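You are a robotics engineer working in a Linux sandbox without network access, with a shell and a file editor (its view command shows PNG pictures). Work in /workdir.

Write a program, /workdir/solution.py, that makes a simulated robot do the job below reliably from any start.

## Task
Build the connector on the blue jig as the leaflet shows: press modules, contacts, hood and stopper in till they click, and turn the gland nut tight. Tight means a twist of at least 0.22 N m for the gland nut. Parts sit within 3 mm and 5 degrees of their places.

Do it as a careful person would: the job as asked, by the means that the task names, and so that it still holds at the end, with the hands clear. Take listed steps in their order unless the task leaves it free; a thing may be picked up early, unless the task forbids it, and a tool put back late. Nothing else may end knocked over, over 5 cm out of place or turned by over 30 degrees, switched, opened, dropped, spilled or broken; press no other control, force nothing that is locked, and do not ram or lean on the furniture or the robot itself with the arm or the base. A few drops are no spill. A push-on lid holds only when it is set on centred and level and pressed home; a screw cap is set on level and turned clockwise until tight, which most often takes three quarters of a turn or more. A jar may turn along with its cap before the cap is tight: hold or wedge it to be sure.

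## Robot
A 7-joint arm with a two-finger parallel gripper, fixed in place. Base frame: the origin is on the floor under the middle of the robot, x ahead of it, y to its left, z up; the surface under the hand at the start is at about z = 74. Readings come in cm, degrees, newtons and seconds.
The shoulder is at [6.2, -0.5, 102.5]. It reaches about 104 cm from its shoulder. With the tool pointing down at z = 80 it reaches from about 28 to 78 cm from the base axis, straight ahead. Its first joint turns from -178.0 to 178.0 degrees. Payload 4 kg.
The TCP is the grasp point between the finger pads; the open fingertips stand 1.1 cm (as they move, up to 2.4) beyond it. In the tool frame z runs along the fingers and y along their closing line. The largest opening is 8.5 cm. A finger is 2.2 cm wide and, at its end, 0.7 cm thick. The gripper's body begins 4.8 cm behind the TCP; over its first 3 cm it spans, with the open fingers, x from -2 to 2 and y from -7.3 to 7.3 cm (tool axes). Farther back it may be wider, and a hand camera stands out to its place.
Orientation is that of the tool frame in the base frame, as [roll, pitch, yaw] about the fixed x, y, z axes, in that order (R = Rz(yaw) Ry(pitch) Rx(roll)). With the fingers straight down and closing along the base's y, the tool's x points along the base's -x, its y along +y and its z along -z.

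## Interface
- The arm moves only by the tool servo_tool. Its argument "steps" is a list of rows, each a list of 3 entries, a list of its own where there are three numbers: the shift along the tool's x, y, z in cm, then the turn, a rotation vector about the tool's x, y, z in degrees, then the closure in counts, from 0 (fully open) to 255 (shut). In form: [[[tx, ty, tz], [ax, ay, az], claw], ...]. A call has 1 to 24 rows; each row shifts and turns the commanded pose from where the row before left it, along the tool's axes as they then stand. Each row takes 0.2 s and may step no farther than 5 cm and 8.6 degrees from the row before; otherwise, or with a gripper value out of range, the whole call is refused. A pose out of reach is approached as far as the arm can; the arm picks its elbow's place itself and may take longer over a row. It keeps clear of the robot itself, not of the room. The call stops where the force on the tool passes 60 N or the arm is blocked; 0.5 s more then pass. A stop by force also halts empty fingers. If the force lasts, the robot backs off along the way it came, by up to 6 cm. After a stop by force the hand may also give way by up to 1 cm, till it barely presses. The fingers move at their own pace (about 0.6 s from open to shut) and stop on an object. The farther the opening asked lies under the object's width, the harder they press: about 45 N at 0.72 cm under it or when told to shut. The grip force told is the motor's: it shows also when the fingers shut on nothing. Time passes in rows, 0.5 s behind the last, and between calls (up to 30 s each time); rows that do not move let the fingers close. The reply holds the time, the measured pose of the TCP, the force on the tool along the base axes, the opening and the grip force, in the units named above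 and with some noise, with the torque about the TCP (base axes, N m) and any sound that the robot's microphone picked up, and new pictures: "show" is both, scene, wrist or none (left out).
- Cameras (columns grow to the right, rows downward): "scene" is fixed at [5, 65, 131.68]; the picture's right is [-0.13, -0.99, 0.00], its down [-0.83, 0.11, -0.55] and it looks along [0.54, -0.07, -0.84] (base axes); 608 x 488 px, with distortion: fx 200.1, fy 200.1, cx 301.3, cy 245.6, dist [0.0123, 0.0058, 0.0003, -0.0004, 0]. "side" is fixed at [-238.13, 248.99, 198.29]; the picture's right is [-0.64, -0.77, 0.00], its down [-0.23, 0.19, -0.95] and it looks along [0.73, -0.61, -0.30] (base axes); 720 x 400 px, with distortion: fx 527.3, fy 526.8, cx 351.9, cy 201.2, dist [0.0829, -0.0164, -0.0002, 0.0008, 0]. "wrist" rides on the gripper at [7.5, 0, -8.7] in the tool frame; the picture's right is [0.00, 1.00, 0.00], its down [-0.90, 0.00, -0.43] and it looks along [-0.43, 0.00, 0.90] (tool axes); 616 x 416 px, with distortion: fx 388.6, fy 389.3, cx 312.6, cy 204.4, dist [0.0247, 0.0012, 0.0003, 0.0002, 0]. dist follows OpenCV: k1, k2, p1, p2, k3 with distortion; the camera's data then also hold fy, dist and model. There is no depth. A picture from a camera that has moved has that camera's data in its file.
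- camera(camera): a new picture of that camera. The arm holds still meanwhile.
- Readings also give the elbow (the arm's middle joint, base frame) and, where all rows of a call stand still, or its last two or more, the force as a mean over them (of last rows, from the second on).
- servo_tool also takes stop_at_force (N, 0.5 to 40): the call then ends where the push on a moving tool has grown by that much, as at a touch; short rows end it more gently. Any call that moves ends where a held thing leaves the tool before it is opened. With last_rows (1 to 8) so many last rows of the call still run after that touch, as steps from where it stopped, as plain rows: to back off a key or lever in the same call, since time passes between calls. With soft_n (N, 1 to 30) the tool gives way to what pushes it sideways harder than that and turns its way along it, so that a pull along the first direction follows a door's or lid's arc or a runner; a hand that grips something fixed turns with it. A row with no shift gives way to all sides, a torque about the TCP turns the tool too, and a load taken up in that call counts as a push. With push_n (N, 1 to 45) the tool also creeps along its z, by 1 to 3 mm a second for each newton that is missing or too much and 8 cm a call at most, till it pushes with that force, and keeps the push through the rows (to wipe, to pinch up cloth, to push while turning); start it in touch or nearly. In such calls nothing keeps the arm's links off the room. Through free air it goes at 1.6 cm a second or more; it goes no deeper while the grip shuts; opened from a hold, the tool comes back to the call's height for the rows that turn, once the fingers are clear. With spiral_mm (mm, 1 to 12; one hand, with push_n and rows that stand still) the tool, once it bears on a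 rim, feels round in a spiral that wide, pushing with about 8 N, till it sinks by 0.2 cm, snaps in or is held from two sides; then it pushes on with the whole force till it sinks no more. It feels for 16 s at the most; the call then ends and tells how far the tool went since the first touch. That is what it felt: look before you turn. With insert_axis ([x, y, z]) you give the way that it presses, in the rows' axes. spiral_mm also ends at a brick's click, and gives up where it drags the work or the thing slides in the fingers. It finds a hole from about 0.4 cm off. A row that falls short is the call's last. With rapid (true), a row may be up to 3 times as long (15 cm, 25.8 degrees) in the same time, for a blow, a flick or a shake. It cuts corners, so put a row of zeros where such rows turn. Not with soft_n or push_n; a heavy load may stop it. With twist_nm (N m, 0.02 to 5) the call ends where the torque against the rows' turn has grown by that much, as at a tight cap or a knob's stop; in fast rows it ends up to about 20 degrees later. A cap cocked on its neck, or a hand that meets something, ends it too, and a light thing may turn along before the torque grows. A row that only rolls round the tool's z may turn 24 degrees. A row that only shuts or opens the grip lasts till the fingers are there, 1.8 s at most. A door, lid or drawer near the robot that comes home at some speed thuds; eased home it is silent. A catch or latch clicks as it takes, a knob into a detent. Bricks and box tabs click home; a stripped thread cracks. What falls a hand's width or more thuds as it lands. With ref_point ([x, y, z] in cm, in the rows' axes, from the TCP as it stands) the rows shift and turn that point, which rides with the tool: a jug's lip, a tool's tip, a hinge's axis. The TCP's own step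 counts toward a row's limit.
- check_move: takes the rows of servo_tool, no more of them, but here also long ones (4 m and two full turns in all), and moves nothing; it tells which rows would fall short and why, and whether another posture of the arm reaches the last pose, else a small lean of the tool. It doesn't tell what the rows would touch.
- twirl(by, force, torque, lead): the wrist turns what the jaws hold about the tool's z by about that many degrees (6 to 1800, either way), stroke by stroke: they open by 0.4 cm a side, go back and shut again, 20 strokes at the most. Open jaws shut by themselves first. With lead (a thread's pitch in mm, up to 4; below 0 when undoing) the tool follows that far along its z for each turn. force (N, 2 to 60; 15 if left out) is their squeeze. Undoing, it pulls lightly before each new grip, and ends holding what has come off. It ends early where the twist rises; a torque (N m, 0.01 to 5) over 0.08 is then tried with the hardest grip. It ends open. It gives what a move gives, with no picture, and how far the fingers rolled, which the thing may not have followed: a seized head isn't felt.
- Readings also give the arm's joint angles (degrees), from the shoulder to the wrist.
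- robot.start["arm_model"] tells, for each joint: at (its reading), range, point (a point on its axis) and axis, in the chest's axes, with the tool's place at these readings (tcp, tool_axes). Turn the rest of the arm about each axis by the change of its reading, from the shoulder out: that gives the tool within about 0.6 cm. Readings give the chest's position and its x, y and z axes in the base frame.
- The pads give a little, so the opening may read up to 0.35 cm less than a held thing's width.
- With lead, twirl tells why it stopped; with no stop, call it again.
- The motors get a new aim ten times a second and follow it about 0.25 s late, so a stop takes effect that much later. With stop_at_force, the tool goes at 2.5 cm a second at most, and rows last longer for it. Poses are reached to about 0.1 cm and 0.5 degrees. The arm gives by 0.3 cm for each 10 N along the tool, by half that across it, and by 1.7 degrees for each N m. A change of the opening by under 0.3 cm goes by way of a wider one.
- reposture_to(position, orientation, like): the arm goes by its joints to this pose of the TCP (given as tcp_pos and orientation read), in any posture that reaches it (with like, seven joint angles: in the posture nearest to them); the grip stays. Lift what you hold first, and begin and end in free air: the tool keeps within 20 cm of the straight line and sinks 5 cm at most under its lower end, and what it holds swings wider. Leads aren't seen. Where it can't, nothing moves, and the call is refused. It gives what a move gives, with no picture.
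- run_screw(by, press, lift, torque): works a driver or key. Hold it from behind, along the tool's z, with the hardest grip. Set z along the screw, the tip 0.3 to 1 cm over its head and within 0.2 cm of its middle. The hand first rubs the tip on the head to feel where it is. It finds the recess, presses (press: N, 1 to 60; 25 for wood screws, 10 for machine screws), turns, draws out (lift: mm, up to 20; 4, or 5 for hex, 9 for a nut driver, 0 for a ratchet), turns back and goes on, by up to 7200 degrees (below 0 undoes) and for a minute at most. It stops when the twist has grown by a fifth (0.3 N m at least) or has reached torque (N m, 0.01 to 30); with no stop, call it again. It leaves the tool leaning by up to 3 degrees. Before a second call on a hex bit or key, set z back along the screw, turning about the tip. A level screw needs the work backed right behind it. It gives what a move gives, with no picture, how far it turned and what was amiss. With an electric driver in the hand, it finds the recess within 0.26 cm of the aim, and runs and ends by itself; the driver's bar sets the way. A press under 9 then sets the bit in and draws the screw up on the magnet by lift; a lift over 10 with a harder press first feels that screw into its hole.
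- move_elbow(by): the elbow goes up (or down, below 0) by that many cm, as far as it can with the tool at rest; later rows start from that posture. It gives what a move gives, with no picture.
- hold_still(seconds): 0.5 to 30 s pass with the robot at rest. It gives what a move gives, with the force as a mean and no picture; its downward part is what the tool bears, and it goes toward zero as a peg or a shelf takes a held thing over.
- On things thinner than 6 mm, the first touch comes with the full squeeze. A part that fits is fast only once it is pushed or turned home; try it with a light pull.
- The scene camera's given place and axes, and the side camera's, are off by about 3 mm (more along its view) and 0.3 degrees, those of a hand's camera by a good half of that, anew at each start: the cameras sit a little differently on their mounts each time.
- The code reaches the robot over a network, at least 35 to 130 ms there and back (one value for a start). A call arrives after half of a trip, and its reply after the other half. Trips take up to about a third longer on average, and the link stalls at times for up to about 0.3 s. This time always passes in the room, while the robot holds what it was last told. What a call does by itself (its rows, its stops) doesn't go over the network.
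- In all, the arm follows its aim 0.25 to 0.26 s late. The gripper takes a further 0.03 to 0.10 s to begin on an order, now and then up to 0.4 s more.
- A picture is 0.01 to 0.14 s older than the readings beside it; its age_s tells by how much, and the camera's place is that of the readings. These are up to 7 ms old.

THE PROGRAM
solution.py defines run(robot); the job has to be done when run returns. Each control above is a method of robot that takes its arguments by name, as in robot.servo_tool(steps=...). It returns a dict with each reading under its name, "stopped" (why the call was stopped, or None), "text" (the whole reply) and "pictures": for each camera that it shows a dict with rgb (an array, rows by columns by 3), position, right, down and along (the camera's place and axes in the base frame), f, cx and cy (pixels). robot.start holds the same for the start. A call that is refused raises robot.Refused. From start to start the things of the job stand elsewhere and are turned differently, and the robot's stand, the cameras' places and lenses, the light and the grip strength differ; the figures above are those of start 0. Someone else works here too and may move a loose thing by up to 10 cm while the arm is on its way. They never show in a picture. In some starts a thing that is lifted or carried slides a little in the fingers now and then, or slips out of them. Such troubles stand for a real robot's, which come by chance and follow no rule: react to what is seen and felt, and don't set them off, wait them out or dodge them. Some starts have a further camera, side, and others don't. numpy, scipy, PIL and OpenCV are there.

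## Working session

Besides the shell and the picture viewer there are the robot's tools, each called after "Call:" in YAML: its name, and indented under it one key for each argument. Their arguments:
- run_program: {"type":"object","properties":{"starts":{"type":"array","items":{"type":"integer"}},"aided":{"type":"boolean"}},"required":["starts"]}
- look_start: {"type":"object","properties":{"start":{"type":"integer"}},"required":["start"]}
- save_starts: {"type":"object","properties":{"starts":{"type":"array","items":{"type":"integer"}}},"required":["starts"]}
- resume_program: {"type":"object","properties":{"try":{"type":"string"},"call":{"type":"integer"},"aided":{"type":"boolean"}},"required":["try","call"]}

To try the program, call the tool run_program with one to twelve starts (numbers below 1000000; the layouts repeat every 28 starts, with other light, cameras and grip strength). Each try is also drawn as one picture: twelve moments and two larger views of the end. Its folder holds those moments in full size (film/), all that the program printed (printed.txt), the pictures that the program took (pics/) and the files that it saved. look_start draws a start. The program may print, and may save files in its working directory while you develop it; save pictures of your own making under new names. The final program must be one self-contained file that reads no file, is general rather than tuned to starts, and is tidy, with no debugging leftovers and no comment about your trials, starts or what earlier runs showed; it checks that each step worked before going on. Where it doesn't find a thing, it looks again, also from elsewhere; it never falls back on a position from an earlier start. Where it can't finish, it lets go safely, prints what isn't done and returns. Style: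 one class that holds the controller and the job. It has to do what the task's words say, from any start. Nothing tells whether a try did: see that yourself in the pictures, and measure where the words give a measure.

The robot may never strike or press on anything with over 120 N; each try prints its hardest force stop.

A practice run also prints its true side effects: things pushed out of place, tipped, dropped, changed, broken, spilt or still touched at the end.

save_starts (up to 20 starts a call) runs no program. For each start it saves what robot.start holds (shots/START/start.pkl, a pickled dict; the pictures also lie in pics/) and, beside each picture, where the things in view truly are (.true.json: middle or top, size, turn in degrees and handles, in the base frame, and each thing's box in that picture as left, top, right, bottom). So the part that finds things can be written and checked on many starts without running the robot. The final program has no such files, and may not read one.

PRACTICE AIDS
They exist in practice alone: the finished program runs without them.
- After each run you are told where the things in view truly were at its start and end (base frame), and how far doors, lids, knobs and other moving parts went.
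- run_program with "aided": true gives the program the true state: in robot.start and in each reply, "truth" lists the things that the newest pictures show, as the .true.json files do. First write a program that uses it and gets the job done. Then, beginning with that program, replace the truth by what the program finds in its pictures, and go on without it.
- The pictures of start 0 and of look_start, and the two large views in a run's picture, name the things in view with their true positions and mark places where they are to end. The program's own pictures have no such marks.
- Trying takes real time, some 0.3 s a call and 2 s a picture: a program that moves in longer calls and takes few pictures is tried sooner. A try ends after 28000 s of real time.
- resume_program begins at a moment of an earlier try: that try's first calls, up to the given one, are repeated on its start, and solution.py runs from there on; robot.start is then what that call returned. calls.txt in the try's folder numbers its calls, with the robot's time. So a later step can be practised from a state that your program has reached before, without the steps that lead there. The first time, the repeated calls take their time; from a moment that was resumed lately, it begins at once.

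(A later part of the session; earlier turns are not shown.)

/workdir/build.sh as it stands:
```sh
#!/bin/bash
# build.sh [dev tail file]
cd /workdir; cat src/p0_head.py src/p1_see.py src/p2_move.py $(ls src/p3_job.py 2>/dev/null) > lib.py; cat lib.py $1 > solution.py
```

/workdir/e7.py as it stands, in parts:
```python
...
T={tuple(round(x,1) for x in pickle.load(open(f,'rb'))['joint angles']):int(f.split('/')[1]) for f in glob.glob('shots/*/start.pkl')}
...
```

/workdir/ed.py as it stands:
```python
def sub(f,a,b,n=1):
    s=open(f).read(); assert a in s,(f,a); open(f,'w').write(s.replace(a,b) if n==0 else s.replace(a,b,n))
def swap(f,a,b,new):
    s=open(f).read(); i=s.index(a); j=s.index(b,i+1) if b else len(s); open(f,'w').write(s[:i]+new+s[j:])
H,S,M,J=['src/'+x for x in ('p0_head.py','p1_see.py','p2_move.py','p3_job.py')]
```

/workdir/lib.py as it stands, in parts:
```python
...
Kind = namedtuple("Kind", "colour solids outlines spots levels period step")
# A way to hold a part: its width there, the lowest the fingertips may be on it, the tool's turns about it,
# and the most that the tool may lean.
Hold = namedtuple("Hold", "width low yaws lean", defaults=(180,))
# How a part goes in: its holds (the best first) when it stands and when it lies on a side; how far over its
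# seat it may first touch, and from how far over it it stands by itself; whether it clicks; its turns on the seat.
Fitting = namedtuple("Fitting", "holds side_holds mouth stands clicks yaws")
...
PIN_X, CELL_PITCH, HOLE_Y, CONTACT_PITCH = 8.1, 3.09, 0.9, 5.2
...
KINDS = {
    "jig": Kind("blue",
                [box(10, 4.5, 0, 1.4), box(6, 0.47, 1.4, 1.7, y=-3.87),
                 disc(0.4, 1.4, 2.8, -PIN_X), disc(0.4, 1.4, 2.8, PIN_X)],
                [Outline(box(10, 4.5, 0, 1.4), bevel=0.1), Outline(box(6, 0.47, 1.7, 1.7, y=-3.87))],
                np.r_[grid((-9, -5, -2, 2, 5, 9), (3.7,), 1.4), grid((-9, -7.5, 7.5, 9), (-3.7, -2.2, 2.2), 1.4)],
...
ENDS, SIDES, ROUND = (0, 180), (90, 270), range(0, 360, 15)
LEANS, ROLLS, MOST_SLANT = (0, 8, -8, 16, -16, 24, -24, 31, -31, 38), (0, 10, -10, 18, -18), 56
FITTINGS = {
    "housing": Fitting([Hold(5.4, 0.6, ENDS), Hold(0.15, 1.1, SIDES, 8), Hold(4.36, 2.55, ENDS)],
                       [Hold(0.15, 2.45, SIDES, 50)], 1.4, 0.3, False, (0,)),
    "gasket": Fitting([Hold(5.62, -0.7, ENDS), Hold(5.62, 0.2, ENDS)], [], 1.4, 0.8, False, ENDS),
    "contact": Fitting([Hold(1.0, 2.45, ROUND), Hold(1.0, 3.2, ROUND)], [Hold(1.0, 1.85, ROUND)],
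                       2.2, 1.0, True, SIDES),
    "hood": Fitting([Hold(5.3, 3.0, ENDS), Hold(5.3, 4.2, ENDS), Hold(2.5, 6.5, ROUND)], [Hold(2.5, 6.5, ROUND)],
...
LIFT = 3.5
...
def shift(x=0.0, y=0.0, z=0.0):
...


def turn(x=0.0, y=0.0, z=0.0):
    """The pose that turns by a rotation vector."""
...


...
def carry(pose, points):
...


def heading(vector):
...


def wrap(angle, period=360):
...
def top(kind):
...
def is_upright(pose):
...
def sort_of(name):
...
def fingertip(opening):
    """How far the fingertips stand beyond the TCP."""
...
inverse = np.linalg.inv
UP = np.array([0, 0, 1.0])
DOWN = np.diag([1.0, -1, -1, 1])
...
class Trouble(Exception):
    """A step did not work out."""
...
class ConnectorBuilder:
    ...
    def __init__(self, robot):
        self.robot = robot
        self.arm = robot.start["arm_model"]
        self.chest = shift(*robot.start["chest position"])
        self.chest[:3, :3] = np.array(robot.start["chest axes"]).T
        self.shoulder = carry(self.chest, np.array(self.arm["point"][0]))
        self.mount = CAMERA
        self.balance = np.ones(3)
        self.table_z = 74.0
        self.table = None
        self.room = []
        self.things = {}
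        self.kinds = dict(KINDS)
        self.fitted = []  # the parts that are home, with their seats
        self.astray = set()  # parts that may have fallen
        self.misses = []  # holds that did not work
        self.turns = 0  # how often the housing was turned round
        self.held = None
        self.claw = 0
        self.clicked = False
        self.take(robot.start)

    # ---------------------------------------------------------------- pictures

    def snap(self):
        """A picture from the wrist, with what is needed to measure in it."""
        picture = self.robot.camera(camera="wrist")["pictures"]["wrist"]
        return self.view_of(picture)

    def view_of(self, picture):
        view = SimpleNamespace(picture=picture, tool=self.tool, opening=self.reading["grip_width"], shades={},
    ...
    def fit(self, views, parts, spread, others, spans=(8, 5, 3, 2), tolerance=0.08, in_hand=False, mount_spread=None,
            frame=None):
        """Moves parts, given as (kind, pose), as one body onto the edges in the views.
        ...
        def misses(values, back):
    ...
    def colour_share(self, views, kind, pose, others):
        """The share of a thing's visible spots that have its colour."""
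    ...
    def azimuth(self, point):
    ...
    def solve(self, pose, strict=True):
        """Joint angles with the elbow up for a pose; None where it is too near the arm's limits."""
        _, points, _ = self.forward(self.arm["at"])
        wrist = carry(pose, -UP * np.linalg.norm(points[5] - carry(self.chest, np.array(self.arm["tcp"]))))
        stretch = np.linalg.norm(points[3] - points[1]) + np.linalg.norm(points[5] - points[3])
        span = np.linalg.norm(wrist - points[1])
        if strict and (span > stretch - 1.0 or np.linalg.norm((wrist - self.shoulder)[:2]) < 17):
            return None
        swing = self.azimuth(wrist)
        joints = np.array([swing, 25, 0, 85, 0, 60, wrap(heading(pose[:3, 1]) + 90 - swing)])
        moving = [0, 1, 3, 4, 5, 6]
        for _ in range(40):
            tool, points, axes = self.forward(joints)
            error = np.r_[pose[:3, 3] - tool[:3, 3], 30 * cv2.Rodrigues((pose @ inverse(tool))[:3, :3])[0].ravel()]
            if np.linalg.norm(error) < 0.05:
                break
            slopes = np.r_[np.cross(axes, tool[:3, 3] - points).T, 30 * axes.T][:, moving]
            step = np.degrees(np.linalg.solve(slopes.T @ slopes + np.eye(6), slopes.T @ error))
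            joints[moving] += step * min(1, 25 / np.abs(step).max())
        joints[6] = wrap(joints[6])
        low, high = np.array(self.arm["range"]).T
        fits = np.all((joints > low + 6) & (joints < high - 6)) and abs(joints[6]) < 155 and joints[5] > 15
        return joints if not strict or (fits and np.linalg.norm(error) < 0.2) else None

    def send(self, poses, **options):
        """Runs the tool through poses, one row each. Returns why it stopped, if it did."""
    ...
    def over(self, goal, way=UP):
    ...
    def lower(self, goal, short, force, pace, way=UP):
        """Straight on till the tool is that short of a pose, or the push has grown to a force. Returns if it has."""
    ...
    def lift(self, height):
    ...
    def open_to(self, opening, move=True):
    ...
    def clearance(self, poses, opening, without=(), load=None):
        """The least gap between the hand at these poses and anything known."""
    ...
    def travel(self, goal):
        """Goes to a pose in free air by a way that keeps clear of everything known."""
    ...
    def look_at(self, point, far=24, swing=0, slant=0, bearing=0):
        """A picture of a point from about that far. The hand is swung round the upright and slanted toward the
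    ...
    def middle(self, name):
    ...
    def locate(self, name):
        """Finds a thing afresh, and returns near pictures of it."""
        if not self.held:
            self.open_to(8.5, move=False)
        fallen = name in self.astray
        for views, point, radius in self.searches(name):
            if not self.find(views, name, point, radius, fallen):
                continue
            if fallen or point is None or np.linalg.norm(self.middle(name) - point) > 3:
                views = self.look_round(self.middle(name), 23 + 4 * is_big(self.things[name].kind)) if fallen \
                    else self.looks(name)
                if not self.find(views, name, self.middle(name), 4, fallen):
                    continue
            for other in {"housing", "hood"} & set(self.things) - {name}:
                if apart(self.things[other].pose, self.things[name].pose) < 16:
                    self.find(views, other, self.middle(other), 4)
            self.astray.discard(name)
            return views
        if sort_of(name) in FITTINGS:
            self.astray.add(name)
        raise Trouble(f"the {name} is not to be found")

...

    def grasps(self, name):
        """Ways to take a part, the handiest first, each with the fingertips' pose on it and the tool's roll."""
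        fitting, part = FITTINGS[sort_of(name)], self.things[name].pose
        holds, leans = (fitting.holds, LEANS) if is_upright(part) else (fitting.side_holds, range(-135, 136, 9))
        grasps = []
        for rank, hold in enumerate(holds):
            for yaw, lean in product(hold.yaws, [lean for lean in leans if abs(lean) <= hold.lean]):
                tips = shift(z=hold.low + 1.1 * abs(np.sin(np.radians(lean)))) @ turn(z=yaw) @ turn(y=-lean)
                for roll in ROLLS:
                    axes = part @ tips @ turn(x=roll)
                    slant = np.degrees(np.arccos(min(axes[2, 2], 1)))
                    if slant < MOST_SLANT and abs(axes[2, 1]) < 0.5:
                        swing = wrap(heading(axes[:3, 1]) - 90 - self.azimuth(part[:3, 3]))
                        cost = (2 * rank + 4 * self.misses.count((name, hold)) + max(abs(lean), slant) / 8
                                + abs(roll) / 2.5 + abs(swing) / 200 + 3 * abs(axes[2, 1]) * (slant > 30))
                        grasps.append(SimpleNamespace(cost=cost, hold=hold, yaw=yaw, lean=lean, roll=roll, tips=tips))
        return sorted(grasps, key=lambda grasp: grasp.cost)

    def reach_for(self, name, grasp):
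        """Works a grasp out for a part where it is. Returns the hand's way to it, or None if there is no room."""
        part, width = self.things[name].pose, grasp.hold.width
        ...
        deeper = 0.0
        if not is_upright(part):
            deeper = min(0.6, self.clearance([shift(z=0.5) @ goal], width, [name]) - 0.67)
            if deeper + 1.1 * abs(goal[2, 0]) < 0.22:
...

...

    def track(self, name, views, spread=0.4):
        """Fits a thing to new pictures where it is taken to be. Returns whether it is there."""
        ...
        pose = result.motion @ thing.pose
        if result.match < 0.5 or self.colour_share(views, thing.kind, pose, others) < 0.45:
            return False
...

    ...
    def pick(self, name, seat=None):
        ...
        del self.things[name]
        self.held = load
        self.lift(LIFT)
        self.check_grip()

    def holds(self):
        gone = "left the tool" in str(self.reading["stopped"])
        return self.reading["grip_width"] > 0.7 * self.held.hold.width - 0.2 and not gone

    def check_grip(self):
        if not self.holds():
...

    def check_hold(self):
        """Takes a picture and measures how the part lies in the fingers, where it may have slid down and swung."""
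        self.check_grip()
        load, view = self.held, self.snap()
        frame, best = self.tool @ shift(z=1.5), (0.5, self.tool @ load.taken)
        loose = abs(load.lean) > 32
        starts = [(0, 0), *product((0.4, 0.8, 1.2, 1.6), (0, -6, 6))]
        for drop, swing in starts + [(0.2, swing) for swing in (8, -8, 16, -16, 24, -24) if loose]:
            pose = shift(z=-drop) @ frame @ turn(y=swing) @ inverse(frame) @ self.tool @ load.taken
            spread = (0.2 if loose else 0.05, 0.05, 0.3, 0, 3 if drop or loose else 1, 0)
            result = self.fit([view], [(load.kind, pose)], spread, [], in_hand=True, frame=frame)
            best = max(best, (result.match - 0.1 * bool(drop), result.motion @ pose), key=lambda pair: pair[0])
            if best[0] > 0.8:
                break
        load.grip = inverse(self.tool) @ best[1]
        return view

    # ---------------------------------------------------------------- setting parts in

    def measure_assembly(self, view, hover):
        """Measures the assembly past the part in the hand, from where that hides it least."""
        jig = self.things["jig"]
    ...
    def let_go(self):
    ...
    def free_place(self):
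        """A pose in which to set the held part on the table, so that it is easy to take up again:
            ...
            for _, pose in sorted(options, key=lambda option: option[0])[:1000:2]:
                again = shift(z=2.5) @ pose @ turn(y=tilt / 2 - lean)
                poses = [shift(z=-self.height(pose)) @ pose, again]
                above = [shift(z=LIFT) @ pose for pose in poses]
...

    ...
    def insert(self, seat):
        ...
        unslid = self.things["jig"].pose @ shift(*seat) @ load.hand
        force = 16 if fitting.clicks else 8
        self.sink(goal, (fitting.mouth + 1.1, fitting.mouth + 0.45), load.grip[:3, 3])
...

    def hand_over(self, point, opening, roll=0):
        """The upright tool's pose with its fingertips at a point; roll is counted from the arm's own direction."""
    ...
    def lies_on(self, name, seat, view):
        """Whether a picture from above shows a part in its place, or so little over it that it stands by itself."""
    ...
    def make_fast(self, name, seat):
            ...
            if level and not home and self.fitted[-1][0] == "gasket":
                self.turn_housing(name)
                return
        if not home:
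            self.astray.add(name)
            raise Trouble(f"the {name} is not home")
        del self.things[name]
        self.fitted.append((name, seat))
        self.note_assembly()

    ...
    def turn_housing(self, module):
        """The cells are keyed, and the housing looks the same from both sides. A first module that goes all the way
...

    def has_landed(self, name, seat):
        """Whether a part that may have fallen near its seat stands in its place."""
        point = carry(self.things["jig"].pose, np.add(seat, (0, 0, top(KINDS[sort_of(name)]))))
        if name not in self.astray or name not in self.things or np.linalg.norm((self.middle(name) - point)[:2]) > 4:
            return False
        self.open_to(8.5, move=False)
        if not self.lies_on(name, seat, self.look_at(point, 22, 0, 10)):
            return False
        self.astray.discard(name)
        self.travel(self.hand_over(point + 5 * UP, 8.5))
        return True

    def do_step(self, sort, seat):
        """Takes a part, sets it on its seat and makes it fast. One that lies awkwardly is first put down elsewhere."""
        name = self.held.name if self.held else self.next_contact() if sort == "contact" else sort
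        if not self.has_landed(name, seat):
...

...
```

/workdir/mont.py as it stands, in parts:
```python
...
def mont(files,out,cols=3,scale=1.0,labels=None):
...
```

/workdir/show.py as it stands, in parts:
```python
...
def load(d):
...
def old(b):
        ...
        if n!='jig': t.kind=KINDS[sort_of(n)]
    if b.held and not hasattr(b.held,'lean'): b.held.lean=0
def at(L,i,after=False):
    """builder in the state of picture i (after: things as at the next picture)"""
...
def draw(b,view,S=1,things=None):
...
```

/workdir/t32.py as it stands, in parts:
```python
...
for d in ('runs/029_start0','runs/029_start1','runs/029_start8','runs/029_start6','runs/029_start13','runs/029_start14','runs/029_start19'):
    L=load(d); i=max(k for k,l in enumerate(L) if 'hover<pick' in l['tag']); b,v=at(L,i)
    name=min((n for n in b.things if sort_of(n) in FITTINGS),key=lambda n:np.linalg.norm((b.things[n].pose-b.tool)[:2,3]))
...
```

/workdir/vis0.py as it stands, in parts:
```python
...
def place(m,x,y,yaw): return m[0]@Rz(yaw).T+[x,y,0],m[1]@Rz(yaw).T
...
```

```bash
cd /workdir && grep -v ' pic ' runs/030_start20/trace.txt | sed -n '/INJECT/,$p' | cut -c1-150 | grep -v 'find contact 4 False' | head -42; echo; grep -v ' pic ' runs/030_start19/trace.txt | sed -n '/hold m0.52/,/TROUBLE/p' | cut -c1-150 | head -14; grep -n 'pic.*check_hold' runs/030_start19/trace.txt runs/030_start16/trace.txt | tail -8
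```

```text
 INJECT ('seat', 0.6, 0.3)
  #155 servo 17  p[23.78, 28.83, 90.38] f[0.0, -0.6, -0.4] tq0.0 w1.02 j3 36.1 j7 1.2   
  #156 servo 1  p[23.75, 28.86, 90.37] f[0.6, -0.4, -0.1] tq-0.02 w3.5 j3 36.1 j7 1.1   
  #157 servo 3  p[23.75, 28.86, 90.38] f[0.7, 0.4, 0.2] tq0.0 w3.5 j3 36.1 j7 1.1   
 TROUBLE injected drop
  #158 servo 1  p[23.75, 28.86, 90.38] f[-1.2, 0.4, 0.0] tq0.01 w1.76 j3 36.1 j7 1.1   
  #159 servo 1  p[23.75, 28.86, 90.38] f[0.2, -0.7, 0.2] tq0.03 w1.76 j3 36.1 j7 1.1   
== CK contact call 159 t=338.1 cpu=95
  #160 servo 6  p[21.98, 24.92, 93.71] f[0.6, -0.4, 0.8] tq0.01 w8.51 j3 23.9 j7 -6.7   
 track jig True m0.69 s0.76 [-0.05 -0.01  0.    0.    0.    0.12] [22.48 28.83 75.39] err [-0.02  0.03 -0.01] yaw 0.5 tilt 0.0/0
 lies_on False m0.38 s0.67 [ 0.02  0.03  0.03 -0.25  0.16 -0.  ] [23.76 28.86 82.79] err [ 0.56 -0.04  1.69] yaw 0.0 tilt 0.2/90
  #162 servo 16  p[28.24, 16.2, 99.4] f[-0.1, -0.5, -0.3] tq0.01 w8.51 j3 56.3 j7 133.9   
  #164 servo 14  p[27.27, 34.76, 102.72] f[-0.2, 0.3, 0.0] tq0.02 w8.51 j3 66.3 j7 27.4   
  #165 move_ 0 {'by': 4.383563267423227} p[27.29, 34.73, 102.74] f[0.0, 0.6, -0.2] tq0.02 w8.51 j3 36.8 j7 13.6   
  #167 servo 9  p[20.43, 27.03, 103.74] f[0.2, -0.2, 0.1] tq0.0 w8.51 j3 19.1 j7 -61.8   
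 find contact 4 True 0.47 [23.34 28.91 81.11] err [0.14 0.01 0.01] yaw 0.0 tilt 90.0/90
  #169 servo 21  p[26.52, 19.1, 87.98] f[1.0, -0.1, -0.7] tq0.0 w8.51 j3 16.2 j7 158.1   
  #171 servo 16  p[24.82, 30.86, 93.36] f[0.5, -0.4, 0.3] tq-0.03 w8.51 j3 34.2 j7 15.1   
  #173 servo 10  p[19.72, 27.02, 92.89] f[0.5, 0.3, 0.1] tq-0.02 w8.51 j3 13.5 j7 -71.2   
 find contact 4 True 0.63 [23.28 28.88 81.12] err [ 0.08 -0.02  0.02] yaw -0.0 tilt 90.0/90
 plan contact 4 (1.0, 1.85) yaw 180 lean -45 roll 10 slant 46 cost 13.07 cpu 1
  #175 servo 24  p[23.36, 23.92, 92.48] f[0.1, -0.6, -0.5] tq0.03 w2.39 j3 9.2 j7 116.9   
  #176 servo 7  p[26.53, 25.25, 85.9] f[0.3, -0.3, 1.0] tq-0.01 w2.39 j3 5.2 j7 149.8   
 track contact 4 True m0.88 s0.89 [ 0.03  0.03  0.    0.    0.   -1.1 ] [23.27 28.89 81.12] err [ 0.07 -0.01  0.02] yaw -0.0 tilt 90.0/90
  #178 servo 2  p[25.5, 26.45, 84.52] f[0.8, 0.5, -0.4] tq-0.01 w2.39 j3 3.8 j7 150.9   
  #179 servo 5 {'stop_at_force': 6} p[24.82, 27.21, 83.55] f[-0.2, 1.1, 0.2] tq0.0 w2.39 j3 3.7 j7 152.7   
  #180 servo 1  p[24.73, 27.14, 83.55] f[0.2, -0.2, 0.0] tq0.02 w2.39 j3 3.7 j7 152.9   
  #181 servo 1  p[24.74, 27.15, 83.58] f[0.3, -0.2, 1.6] tq-0.01 w0.93 j3 3.7 j7 152.9   
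  #182 servo 3  p[24.65, 27.06, 86.86] f[0.6, -0.5, -0.5] tq0.01 w0.93 j3 4.2 j7 147.5   
  #183 servo 22  p[24.51, 29.38, 88.77] f[-0.4, 1.2, 0.7] tq0.05 w0.0 j3 26.5 j7 34.2 stopped in row 20: the held thing left the tool thud 
 TROUBLE stopped on the way: stopped in row 20: the held thing left the tool; the commanded pose is now the measured one
  #184 servo 1  p[24.58, 29.31, 88.79] f[-0.3, -0.2, 1.2] tq0.0 w1.65 j3 26.5 j7 34.2   
  #185 servo 2  p[24.63, 29.28, 90.81] f[0.5, 0.2, 0.0] tq-0.01 w1.65 j3 26.5 j7 33.3   
== CK contact call 185 t=410.4 cpu=118
  #186 servo 11  p[21.91, 24.99, 93.48] f[-0.2, -0.5, 0.2] tq-0.01 w8.53 j3 30.8 j7 -9.7   
 track jig True m0.72 s0.75 [ 0.03  0.01  0.    0.    0.   -0.09] [22.51 28.84 75.39] err [ 0.01  0.04 -0.01] yaw 0.4 tilt 0.0/0
 lies_on False m0.25 s0.52 [-0.   -0.02 -0.04  0.15 -0.    0.  ] [22.44 28.14 81.2 ] err [-2.66  3.34  0.6 ] yaw 0.0 tilt 23.9/0
  #188 servo 16  p[27.45, 15.43, 97.59] f[-0.1, 0.4, -0.1] tq0.02 w8.53 j3 54.0 j7 139.7   
  #190 servo 14  p[25.81, 34.28, 101.34] f[-0.2, -0.2, -0.5] tq-0.02 w8.53 j3 64.5 j7 26.2   
  #191 move_ 0 {'by': 3.739239082200953} p[25.82, 34.24, 101.31] f[0.1, 0.3, -0.3] tq-0.01 w8.53 j3 20.0 j7 6.8   
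  #193 servo 9  p[19.06, 26.28, 102.04] f[-0.4, -0.5, 0.1] tq-0.01 w8.53 j3 10.9 j7 -62.6   
  #195 servo 3  p[19.09, 26.13, 109.95] f[0.9, -0.8, 0.0] tq-0.02 w8.53 j3 9.1 j7 -57.4   

 hold m0.52 s0.45 [0.03 0.06 0.05 0.   0.2  0.  ] moved [-0.29  0.08  0.53] -2.9 [43.94  6.1  85.17] err [-0.16 -0.4  -0.13] yaw 0.0 tilt 2.9/3
 track jig True m0.69 s0.40 [0.05 0.01 0.   0.   0.   0.07] [39.36  7.32 75.37] err [ 0.06  0.02 -0.03] yaw -0.3 tilt 0.0/0
  #117 servo 2  p[44.81, 9.15, 86.52] f[0.6, 0.6, 0.7] tq0.0 w1.0 j3 -4.4 j7 24.9   
  #118 servo 1  p[44.74, 9.09, 85.61] f[0.2, -0.8, -0.5] tq0.01 w1.0 j3 -4.3 j7 24.4   
  #119 servo 14 {'stop_at_force': 16} p[44.87, 9.1, 85.08] f[0.5, 0.2, -0.3] tq0.0 w1.0 j3 -4.2 j7 24.2 stopped in row 8: TOUCH  
  #120 servo 8 {'push_n': 16, 'insert_axis': [0.68, -0.0, 0.73], 'spiral_mm': 4} p[44.78, 8.72, 84.36] f[1.7, -2.1, 6.4] tq0.06 w1.0 j3 -3.7 j7 22.9  
  #121 servo 1  p[44.77, 8.73, 84.36] f[0.2, -0.1, 0.4] tq0.01 w1.77 j3 -3.7 j7 22.9   
 inserted left 1.25 clicked False
  #122 servo 3  p[44.67, 8.78, 87.33] f[-0.5, -0.1, -0.7] tq-0.04 w1.77 j3 -4.1 j7 24.5   
  #123 servo 1  p[44.64, 8.8, 87.31] f[0.4, -0.6, 0.7] tq-0.03 w0.0 j3 -4.1 j7 24.5   
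  #124 servo 7  p[44.07, 6.69, 87.27] f[0.9, 0.3, 0.5] tq0.02 w0.0 j3 -15.8 j7 48.0   
  #125 servo 17 {'stop_at_force': 22} p[44.03, 6.66, 83.83] f[-1.1, -0.1, -0.2] tq0.0 w0.0 j3 -14.5 j7 46.4   
  #126 servo 2  p[44.02, 6.72, 85.8] f[-0.1, -0.4, 0.2] tq-0.02 w0.0 j3 -15.4 j7 47.2   
 pressed left -1.31 clicked False
runs/030_start19/trace.txt:63: pic 14 housing check_hold<check_hold
runs/030_start19/trace.txt:89: pic 17 orange check_hold<check_hold
runs/030_start19/trace.txt:162: pic 29 contact check_hold<check_hold
runs/030_start16/trace.txt:54: pic 12 housing check_hold<check_hold
runs/030_start16/trace.txt:60: pic 14 housing check_hold<check_hold
runs/030_start16/trace.txt:86: pic 17 orange check_hold<check_hold
runs/030_start16/trace.txt:170: pic 35 contact check_hold<check_hold
runs/030_start16/trace.txt:240: pic 57 contact check_hold<check_hold
```

```bash
cd /workdir && python - <<'E'
from show import *
ims=[];lab=[]
for r,I in (('030_start19',(28,29)),('030_start16',(34,35)),('030_start14',(21,22))):
    L=load('runs/'+r)
    for i in I: b,v=at(L,i); ims.append(draw(b,v,1.5)); lab.append(f"{r} {i} {L[i]['tag']}")
mont(ims,'tmp/a.png',2,1,lab)
E
grep '^ *12[01]\b' runs/030_start19/calls.txt | cut -c1-400
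```

```text
120 299.1 s servo_tool
121 300.4 s servo_tool
```

View /workdir/tmp/a.png

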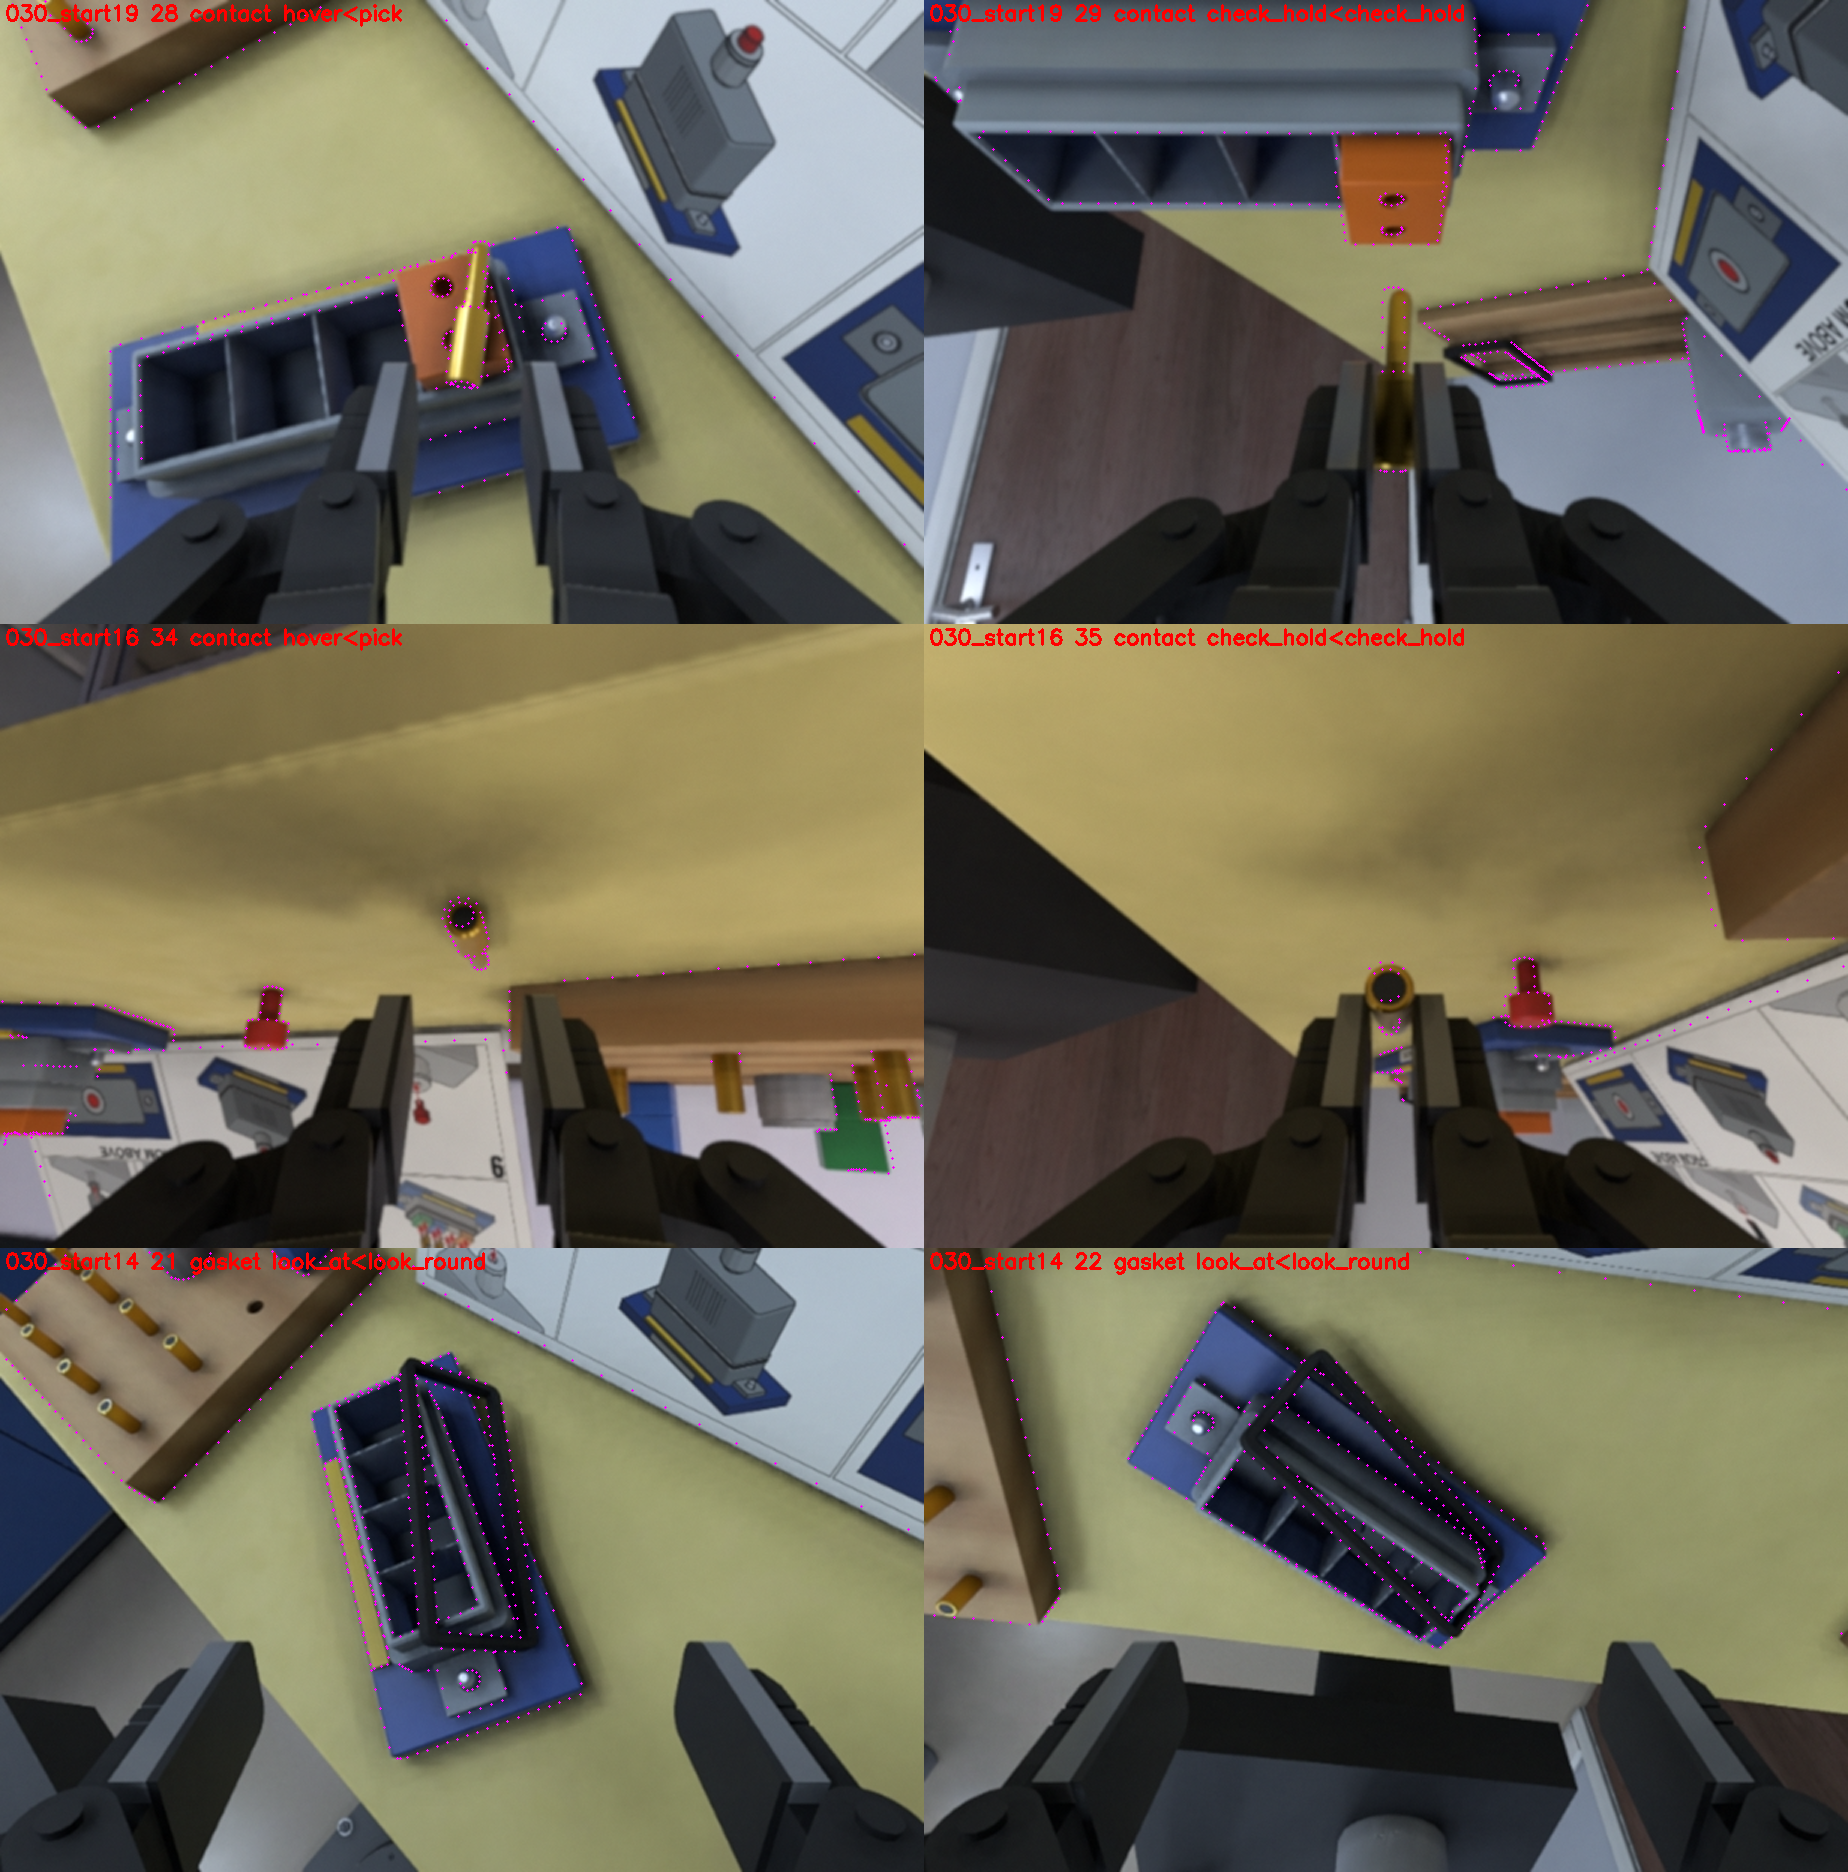

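```bash
cd /workdir && cat > t33.py <<'E'
from show import *
for d,i,name in (('runs/030_start16',34,'contact 5'),('runs/030_start19',-1,'contact 6')):
    L=load(d)
    if i<0: i=[k for k,l in enumerate(L) if 'hover<pick' in l['tag']][-1]
    b,v=at(L,i); seat=(-1.5*CELL_PITCH,-HOLE_Y,4.4); print(d,'contact az',b.azimuth(b.things[name].pose[:3,3]),'axis',heading(b.things[name].pose[:3,2]),'jig',heading(b.things['jig'].pose[:3,0]),b.azimuth(b.things['jig'].pose[:3,3]))
    for g in b.grasps(name):
        if g.roll==0 and abs(g.lean) in (36,45,54) and g.yaw%180==0:
            r=b.reach_for(name,g); g.name=name; g.kind=KINDS['contact']
            if not hasattr(g,'hand'): print(g.yaw,g.lean,'no depth'); continue
            p=b.things[name].pose@g.approach
            print(g.yaw,g.lean,'reach',bool(r),b.solve(p,False).round(0),'clear',b.clearance([p],2.4,[name]).round(2))
            for yaw in np.subtract((90,270),g.yaw):
                pose=b.things['jig'].pose@shift(*seat)@turn(z=yaw)@g.hand; ab=shift(z=5.2)@pose
                print('    set',yaw,b.solve(pose) is not None,b.solve(ab) is not None,b.solve(pose,False).round(0),'room',b.clearance([pose,ab],2,[name,'jig']).round(1),'clear',b.clearance([shift(z=1)@pose],1.7,set(b.things)-{'jig'}).round(2))
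print(b.arm['range'])
E
python t33.py
```

```text
runs/030_start16 contact az 80.18510811151712 axis -148.1932718769905 jig -68.91041601472085 30.544463046904838
180 -45 no depth
0 45 no depth
180 -54 no depth
180 -36 no depth
0 54 no depth
0 36 no depth
runs/030_start19 contact az 0.9758358227351274 axis -106.08483029166075 jig 160.65585653855874 12.348269716438521
180 -45 reach False [-42.  50.   0. 121. -57.  49. 170.] clear 0.19
    set -90 True True [-28.  39.   0. 127. -69.  49. -18.] room 3.9 clear 0.76
    set 90 True True [32. 53.  0. 86. 26. 81. 25.] room 3.8 clear 0.78
0 45 reach True [-42.  50.   0. 121. -57.  49. -10.] clear 0.19
    set 90 False True [  32.   53.    0.   86.   26.   81. -155.] room 3.9 clear 0.78
    set 270 False True [-28.  39.   0. 127. -69.  49. 162.] room 3.9 clear 0.76
180 -54 reach False [-36.  44.   0. 124. -57.  41. 164.] clear 0.19
    set -90 True True [-33.  46.   0. 126. -70.  56. -10.] room 3.9 clear 0.75
    set 90 True True [34. 59.  0. 79. 29. 90. 23.] room 2.6 clear 0.75
180 -36 reach False [-46.  56.   0. 117. -56.  57. 173.] clear 0.19
    set -90 True True [-22.  34.   0. 127. -64.  41. -30.] room 3.9 clear 0.75
    set 90 True True [30. 47.  0. 92. 24. 72. 27.] room 3.9 clear 0.82
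0 36 no depth
0 54 reach True [-36.  44.   0. 125. -57.  41. -16.] clear 0.19
    set 90 False True [  34.   59.    0.   79.   29.   90. -157.] room 3.9 clear 0.75
    set 270 False False [-33.  46.   0. 126. -70.  56. 170.] room 3.9 clear 0.75
[[-175.0, 175.0], [-126.0, 126.0], [-175.0, 175.0], [2.0, 145.0], [-175.0, 175.0], [-117.0, 117.0], [-175.0, 175.0]]
```

```bash
cd /workdir && python - <<'E'
exec(open('ed.py').read())
sub(H,'''# A way to hold a part: its width there, the lowest the fingertips may be on it, the tool's turns about it,
# and the most that the tool may lean.
Hold = namedtuple("Hold", "width low yaws lean", defaults=(180,))
# How a part goes in: its holds (the best first) when it stands and when it lies on a side; how far over its
''','''# A way to hold a part: its width there, the lowest the fingertips may be on it, the tool's turns about it,
# the most that the tool may lean, the place on the part, and how far the pads may be rolled off its faces.
Hold = namedtuple("Hold", "width low yaws lean at rolls", defaults=(180, (0, 0), (0, 10, -10, 18, -18)))
# How a part goes in: its holds (the best first) when it stands and when it lies askew; how far over its
''')
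sub(H,"LEANS, ROLLS, MOST_SLANT = (0, 8, -8, 16, -16, 24, -24, 31, -31, 38), (0, 10, -10, 18, -18), 56","LEANS, MOST_SLANT = (0, 8, -8, 16, -16, 24, -24, 31, -31, 38), 56\nGASKET_PINCHES = [Hold(0.65, 0.35, ENDS, 30, at, range(-70, 71, 10)) for at in product((0, -4, 4), (-2.52, 2.52))]")
sub(H,"Hold(5.62, 0.2, ENDS)], [], 1.4, 0.8, False, ENDS),","Hold(5.62, 0.2, ENDS)], [Hold(5.62, 0.0, ENDS), *GASKET_PINCHES],\n                      1.4, 0.8, False, ENDS),")
sub(H,"2.2, 1.0, True, SIDES),","2.2, 1.0, True, ROUND),")
sub(H,"        self.turns = 0 ","        self.second_look = False  # whether the part last taken up may yet be taken to stand in its place\n        self.turns = 0 ")
sub(M,"abs(joints[6]) < 155","abs(joints[6]) < 162")
swap(J,"    def grasps(self","    def track(self",'''    def grasps(self, name, askew):
        """Ways to take a part, the handiest first, each with the fingertips' pose on it and the tool's roll."""
        fitting, part = FITTINGS[sort_of(name)], self.things[name].pose
        holds, leans = (fitting.side_holds, range(-135, 136, 9)) if askew else (fitting.holds, LEANS)
        grasps = []
        for rank, hold in enumerate(holds):
            for yaw, lean in product(hold.yaws, [lean for lean in leans if abs(lean) <= hold.lean]):
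                tips = shift(*hold.at, hold.low + 1.1 * abs(np.sin(np.radians(lean)))) @ turn(z=yaw) @ turn(y=-lean)
                for roll in hold.rolls:
                    axes = part @ tips @ turn(x=roll)
                    slant = np.degrees(np.arccos(np.clip(axes[2, 2], -1, 1)))
                    if slant < MOST_SLANT and abs(axes[2, 1]) < 0.5:
                        swing = wrap(heading(axes[:3, 1]) - 90 - self.azimuth(part[:3, 3]))
                        cost = (2 * rank + 4 * self.misses.count((name, hold)) + max(abs(lean), slant) / 8
                                + abs(roll) / 2.5 + abs(swing) / 200 + 3 * abs(axes[2, 1]) * (slant > 30))
                        grasps.append(SimpleNamespace(name=name, kind=self.things[name].kind, cost=cost, hold=hold,
                                                      yaw=yaw, lean=lean, roll=roll, slant=slant, tips=tips,
                                                      askew=askew, lost=False))
        return sorted(grasps, key=lambda grasp: grasp.cost)

    def reach_for(self, grasp):
        """Works a grasp out for a part where it is. Returns the hand's way to it, or None if there is no room."""
        part, width, itself = self.things[grasp.name].pose, grasp.hold.width, [grasp.name]
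        back = DOWN @ shift(z=-fingertip(width))
        goal = part @ grasp.tips @ turn(x=grasp.roll) @ back
        deeper = 0.0
        if grasp.askew:
            deeper = min(0.6, self.clearance([shift(z=0.5) @ goal], width, itself) - 0.57)
            if deeper + 1.1 * abs(goal[2, 0]) < 0.22:
                return None
        tips = inverse(part) @ shift(z=-deeper) @ part @ grasp.tips
        grasp.hand, grasp.approach = tips @ back, tips @ turn(x=grasp.roll) @ back
        grasp.grip, goal = inverse(grasp.hand), part @ grasp.approach
        grasp.way = -goal[:3, 2] if grasp.askew else UP
        poses = [shift(*far * grasp.way) @ goal for far in (0, 1, 2, LIFT)] + [shift(z=LIFT) @ goal]
        if self.clearance(poses, width + 1.4, itself) < (0.04 if grasp.askew else 0.13):
            return None
        return poses if all(self.solve(poses[k]) is not None for k in (0, -1)) else None

    def plan(self, name, seat):
        """Chooses how to hold a part where it is; if it can be, so that it can also be set on its seat."""
        best, settings = None, {}
        for askew in (False, True) if is_upright(self.things[name].pose) else (True,):
            for grasp in self.grasps(name, askew):
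                if best and grasp.cost >= best.cost - 0.3:
                    break
                poses = self.reach_for(grasp)
                if not poses:
                    continue
                grasp.cost += 2 * max(0, 1 - self.clearance(poses, grasp.hold.width + 1.4, [name, "block", "rest"]))
                key = grasp.hold, grasp.lean, grasp.yaw * bool(grasp.kind.period)
                if seat and key not in settings:
                    settings[key] = self.plan_setting(grasp, seat)
                if seat and settings[key]:
                    grasp.cost += settings[key].cost
                elif seat:  # it will be put down: stood up, but a contact only laid another way
                    grasp.cost += 12 + (sort_of(name) == "contact") * (grasp.slant - abs(grasp.lean)) / 8
                best = grasp if not best or grasp.cost < best.cost else best
            if best:
                return best
        raise Trouble(f"no way to hold the {name}")

    def plan_setting(self, load, seat):
        """The best turn for a held part on its seat, and how far short of the seat the fingers have to stop."""
        fitting = FITTINGS[sort_of(load.name)]
        options = []
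        for yaw in fitting.yaws:
            across = sort_of(load.name) == "contact" and yaw not in SIDES
            yaw -= 0 if load.kind.period else load.yaw
            pose = self.things["jig"].pose @ shift(*seat) @ turn(z=yaw) @ load.hand
            roll = wrap(heading(pose[:3, 1]) + 90 - self.azimuth(pose[:3, 3]))
            backdrop = carry(inverse(self.table), pose[:3, 3] - 1.1 * (seat[2] + 7) * pose[:3, 0])
            dark = load.kind.colour == "black" and np.any(np.abs(backdrop[:2]) > self.table_size / 2)
            options.append((abs(roll) / 200 + 0.5 * dark + 2.5 * across, yaw, pose))
        best, others = None, set(self.things) - {"jig"}

        def is_clear(pose, z):
            return self.clearance([shift(z=z) @ pose], load.hold.width + 0.7, others) > 0.04

        for cost, yaw, pose in sorted(options, key=lambda option: option[0]):
            above = shift(z=fitting.mouth + 3) @ pose
            if (best and cost >= best.cost) or abs(load.lean) > MOST_SLANT or not is_clear(pose, fitting.stands):
                continue
            room = self.clearance([pose, above], load.hold.width + 1, [load.name, "jig"])
            if room > 0.5 and self.solve(pose) is not None and self.solve(above) is not None:
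                short = next((z for z in np.arange(-0.7, fitting.stands, 0.1) if is_clear(pose, z)), fitting.stands)
                cost += max(0, short - 1.2) + max(0, 2.5 - room)
                if not best or cost < best.cost:
                    best = SimpleNamespace(cost=cost, yaw=yaw, short=short)
        return best

''')
sub(J,"if result.match < 0.5 or self.colour_share(views, thing.kind, pose, others) < 0.45:","if result.match < 0.5 or result.match < 0.72 and self.colour_share(views, thing.kind, pose, others) < 0.45:")
sub(J,'''        self.held = load
        self.lift(LIFT)
''','''        self.held, self.clicked, self.second_look = load, False, True
        self.lift(LIFT)
''')
swap(J,"    def holds(self):","    def check_grip(",'''    def holds(self):
        gone = self.held.lost or "left the tool" in str(self.reading["stopped"])
        return self.reading["grip_width"] > 0.7 * self.held.hold.width - 0.2 and not gone

''')
swap(J,"    def check_hold(self):","    # ----",'''    def check_hold(self):
        """Takes a picture and measures how the part lies in the fingers, where it may have slid down and swung."""
        self.check_grip()
        load, view = self.held, self.snap()
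        frame, best = self.tool @ shift(z=1.5), (0.0, None)
        by_corner = load.askew and load.hold.width < 2
        starts = [(0, 0), *product((0.4, 0.8, 1.2, 1.6), (0, -6, 6))][:1 if by_corner else None]
        for drop, swing in starts + [(0, swing) for swing in (8, -8, 16, -16, 24, -24) if abs(load.lean) > 32]:
            pose = shift(z=-drop) @ frame @ turn(y=swing) @ inverse(frame) @ self.tool @ load.taken
            spread = (0.08, 0.05, 0.08, 2, 2, 2) if by_corner else (0.2, 0.05, 0.3, 0, 3, 0) if abs(load.lean) > 32 \\
                else (0.05, 0.05, 0.3, 0, 3 if drop else 1, 0)
            result = self.fit([view], [(load.kind, pose)], spread, [], in_hand=True, frame=frame)
            best = max(best, (result.match - 0.1 * bool(drop or swing), result.motion @ pose), key=lambda fit: fit[0])
            if best[0] > 0.8:
                break
        load.grip = inverse(self.tool) @ best[1] if best[0] > 0.5 else load.taken
        load.lost = load.hold.width < 0.3 and best[0] < 0.3  # the opening does not tell so thin a hold from none
        self.check_grip()
        return view

''')
sub(J,'''                again = shift(z=2.5) @ pose @ turn(y=tilt / 2 - lean)
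''','''                bearing = heading(-(pose @ load.grip)[:3, 2]) if tilt else heading(pose[:3, 1]) + 90
                again = shift(*pose[:3, 3] + 2.5 * UP) @ turn(z=bearing) @ turn(y=-abs(tilt) / 2) @ DOWN
''')
sub(J,'''        self.clicked = False
        touched = self.lower(unslid, setting.short + 0.15, force, 0.22)
        if touched and not self.clicked and self.over(goal) > fitting.stands + 0.15:
            self.send([self.tool] * 8, push_n=force, insert_axis=(-self.tool[2, :3]).tolist(), spiral_mm=4)
            if not self.clicked and self.over(goal) > fitting.stands + 0.5:
                raise Trouble(f"the {load.name} does not go in")
        self.let_go()
''','''        self.clicked = False
        touched = self.lower(unslid, setting.short + 0.15, force, 0.22)
        if touched and not self.clicked and self.over(goal) > fitting.stands + 0.15:
            self.send([self.tool] * 8, push_n=force, insert_axis=(-self.tool[2, :3]).tolist(), spiral_mm=4)
            if not self.clicked and self.over(goal) > fitting.stands + 0.15:
                self.lower(unslid, setting.short + 0.15, force, 0.22)
            if not self.clicked and self.over(goal) > fitting.stands + 0.3:
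                raise Trouble(f"the {load.name} does not go in")
        self.let_go()
        self.astray.add(load.name)
''')
sub(J,"force = 16 if fitting.clicks else 8","force = 16 if fitting.clicks and not load.askew else 8")
sub(J,'''        if not home:
            self.astray.add(name)
            raise Trouble(f"the {name} is not home")
        del self.things[name]
''','''        if not home:
            raise Trouble(f"the {name} is not home")
        self.astray.discard(name)
        del self.things[name]
''')
sub(J,'''                self.turn_housing(name)
''','''                self.astray.discard(name)
                self.turn_housing(name)
''')
swap(J,"    def has_landed(self","    def do_step(",'''    def has_landed(self, name, seat):
        """Whether a part that was last seen near its seat stands in its place."""
        point = carry(self.things["jig"].pose, np.add(seat, (0, 0, top(KINDS[sort_of(name)]))))
        if not (self.second_look or name == "nut") or name not in self.astray & set(self.things):
            return False
        self.second_look = False
        if np.linalg.norm((self.middle(name) - point)[:2]) > 4:
            return False
        self.open_to(8.5, move=False)
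        if not self.lies_on(name, seat, self.look_at(point, 22, 0, 30)):
            return False
        self.travel(self.hand_over(point + 5 * UP, 8.5))
        return True

''')
sub(J,"            if not is_upright(part):\n                self.astray.add(name)","            if load.askew:\n                self.astray.add(name)")
sub('show.py',"    if b.held and not hasattr(b.held,'lean'): b.held.lean=0","    if b.held and not hasattr(b.held,'askew'): b.held.askew=abs(getattr(b.held,'lean',0))>40; b.held.lost=False; b.held.lean=getattr(b.held,'lean',0)")
E
./build.sh; cat > t34.py <<'E'
from show import *
import time
for d,tag,name,seat in (('runs/030_start16',34,'contact 5',(-1.5*CELL_PITCH,-HOLE_Y,4.4)),('runs/030_start19',-1,'contact 6',(-1.5*CELL_PITCH,-HOLE_Y,4.4)),('runs/030_start19',28,'contact 6',(-1.5*CELL_PITCH,-HOLE_Y,4.4)),('runs/030_start14',23,'gasket',(0,0,3.8))):
    L=load(d); i=tag if tag>0 else [k for k,l in enumerate(L) if 'hover<pick' in l['tag']][-1]
    b,v=at(L,i); t=time.time()
    try:
        g=b.plan(name,seat); st=b.plan_setting(g,seat); print(d,g.hold[:2],g.hold.at,g.yaw,g.lean,g.roll,round(g.slant),round(g.cost,1),st,f'{time.time()-t:.0f}s')
        if not st:
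            g.taken=g.grip; b.tool=b.things[name].pose@g.hand; del b.things[name]; b.held=g; b.reading['grip_width']=g.hold.width
            p=b.free_place(); b.held=None; b.things[name]=SimpleNamespace(kind=g.kind,pose=p@g.grip); print('  put',b.things[name].pose[:3,2:].T.round(2).tolist())
            g=b.plan(name,seat); st=b.plan_setting(g,seat); print('  then',g.hold[:2],g.yaw,g.lean,g.roll,round(g.cost,1),st)
    except Trouble as e: print(d,e)
L=load('runs/030_start19'); b,v=at(L,29); b.snap=lambda:v; f=b.fit; b.fit=lambda *a,**k:(lambda r:(print('  ',round(r.match,2),r.change.round(2)),r)[1])(f(*a,**k)); b.check_hold()
print(carry(b.tool@b.held.grip,UP*2.2).round(2),[t['centre'] for t in L[29]['truth'] if t['name']=='power contact'])
E
export OMP_NUM_THREADS=1 OPENBLAS_NUM_THREADS=1; python t34.py
```

```text
runs/030_start16 (1.0, 1.85) (0, 0) 345 45 10 46 15.1 namespace(cost=2.8068695284414265, yaw=-180, short=0.2999999999999998) 2s
runs/030_start19 (1.0, 1.85) (0, 0) 0 45 0 45 8.3 namespace(cost=0.31674445476119784, yaw=270, short=0.2999999999999998) 1s
runs/030_start19 (1.0, 1.85) (0, 0) 165 -45 0 47 9.0 namespace(cost=0.2899885344380762, yaw=105, short=-0.30000000000000004) 1s
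runs/030_start14 (0.65, 0.35) (0, -2.52) 0 -9 -20 28 27.4 None 3s
  put [[-0.0, -0.0, 1.0], [40.13, -10.3, 73.99]]
  then (5.62, 0.2) 0 0 0 3.2 namespace(cost=0.2381291844811264, yaw=180, short=-0.7)
   0.73 [ 0.09  0.03  0.06 -2.2   1.52  1.11]
   0.7 [-0.    0.03 -0.01 -2.15 -0.08  1.34]
   0.7 [ 0.06  0.02  0.01 -2.27  2.49  0.98]
   0.68 [-0.09  0.03 -0.08 -2.08 -1.2   1.75]
   0.49 [ 0.05  0.02  0.03 -1.77  1.23  0.3 ]
   0.64 [-0.17  0.03 -0.14 -1.83 -2.86  2.06]
   0.42 [ 0.13  0.02  0.09 -1.61  1.91  0.12]
[44.13  6.59 85.21] [[37.2, 46.2, 76.7], [42.4, 46.0, 76.7], [37.0, 41.0, 76.7], [42.2, 40.8, 76.7], [36.8, 35.8, 76.7], [44.1, 6.5, 85.3], [36.6, 30.6, 76.7], [41.8, 30.4, 76.7]]
```

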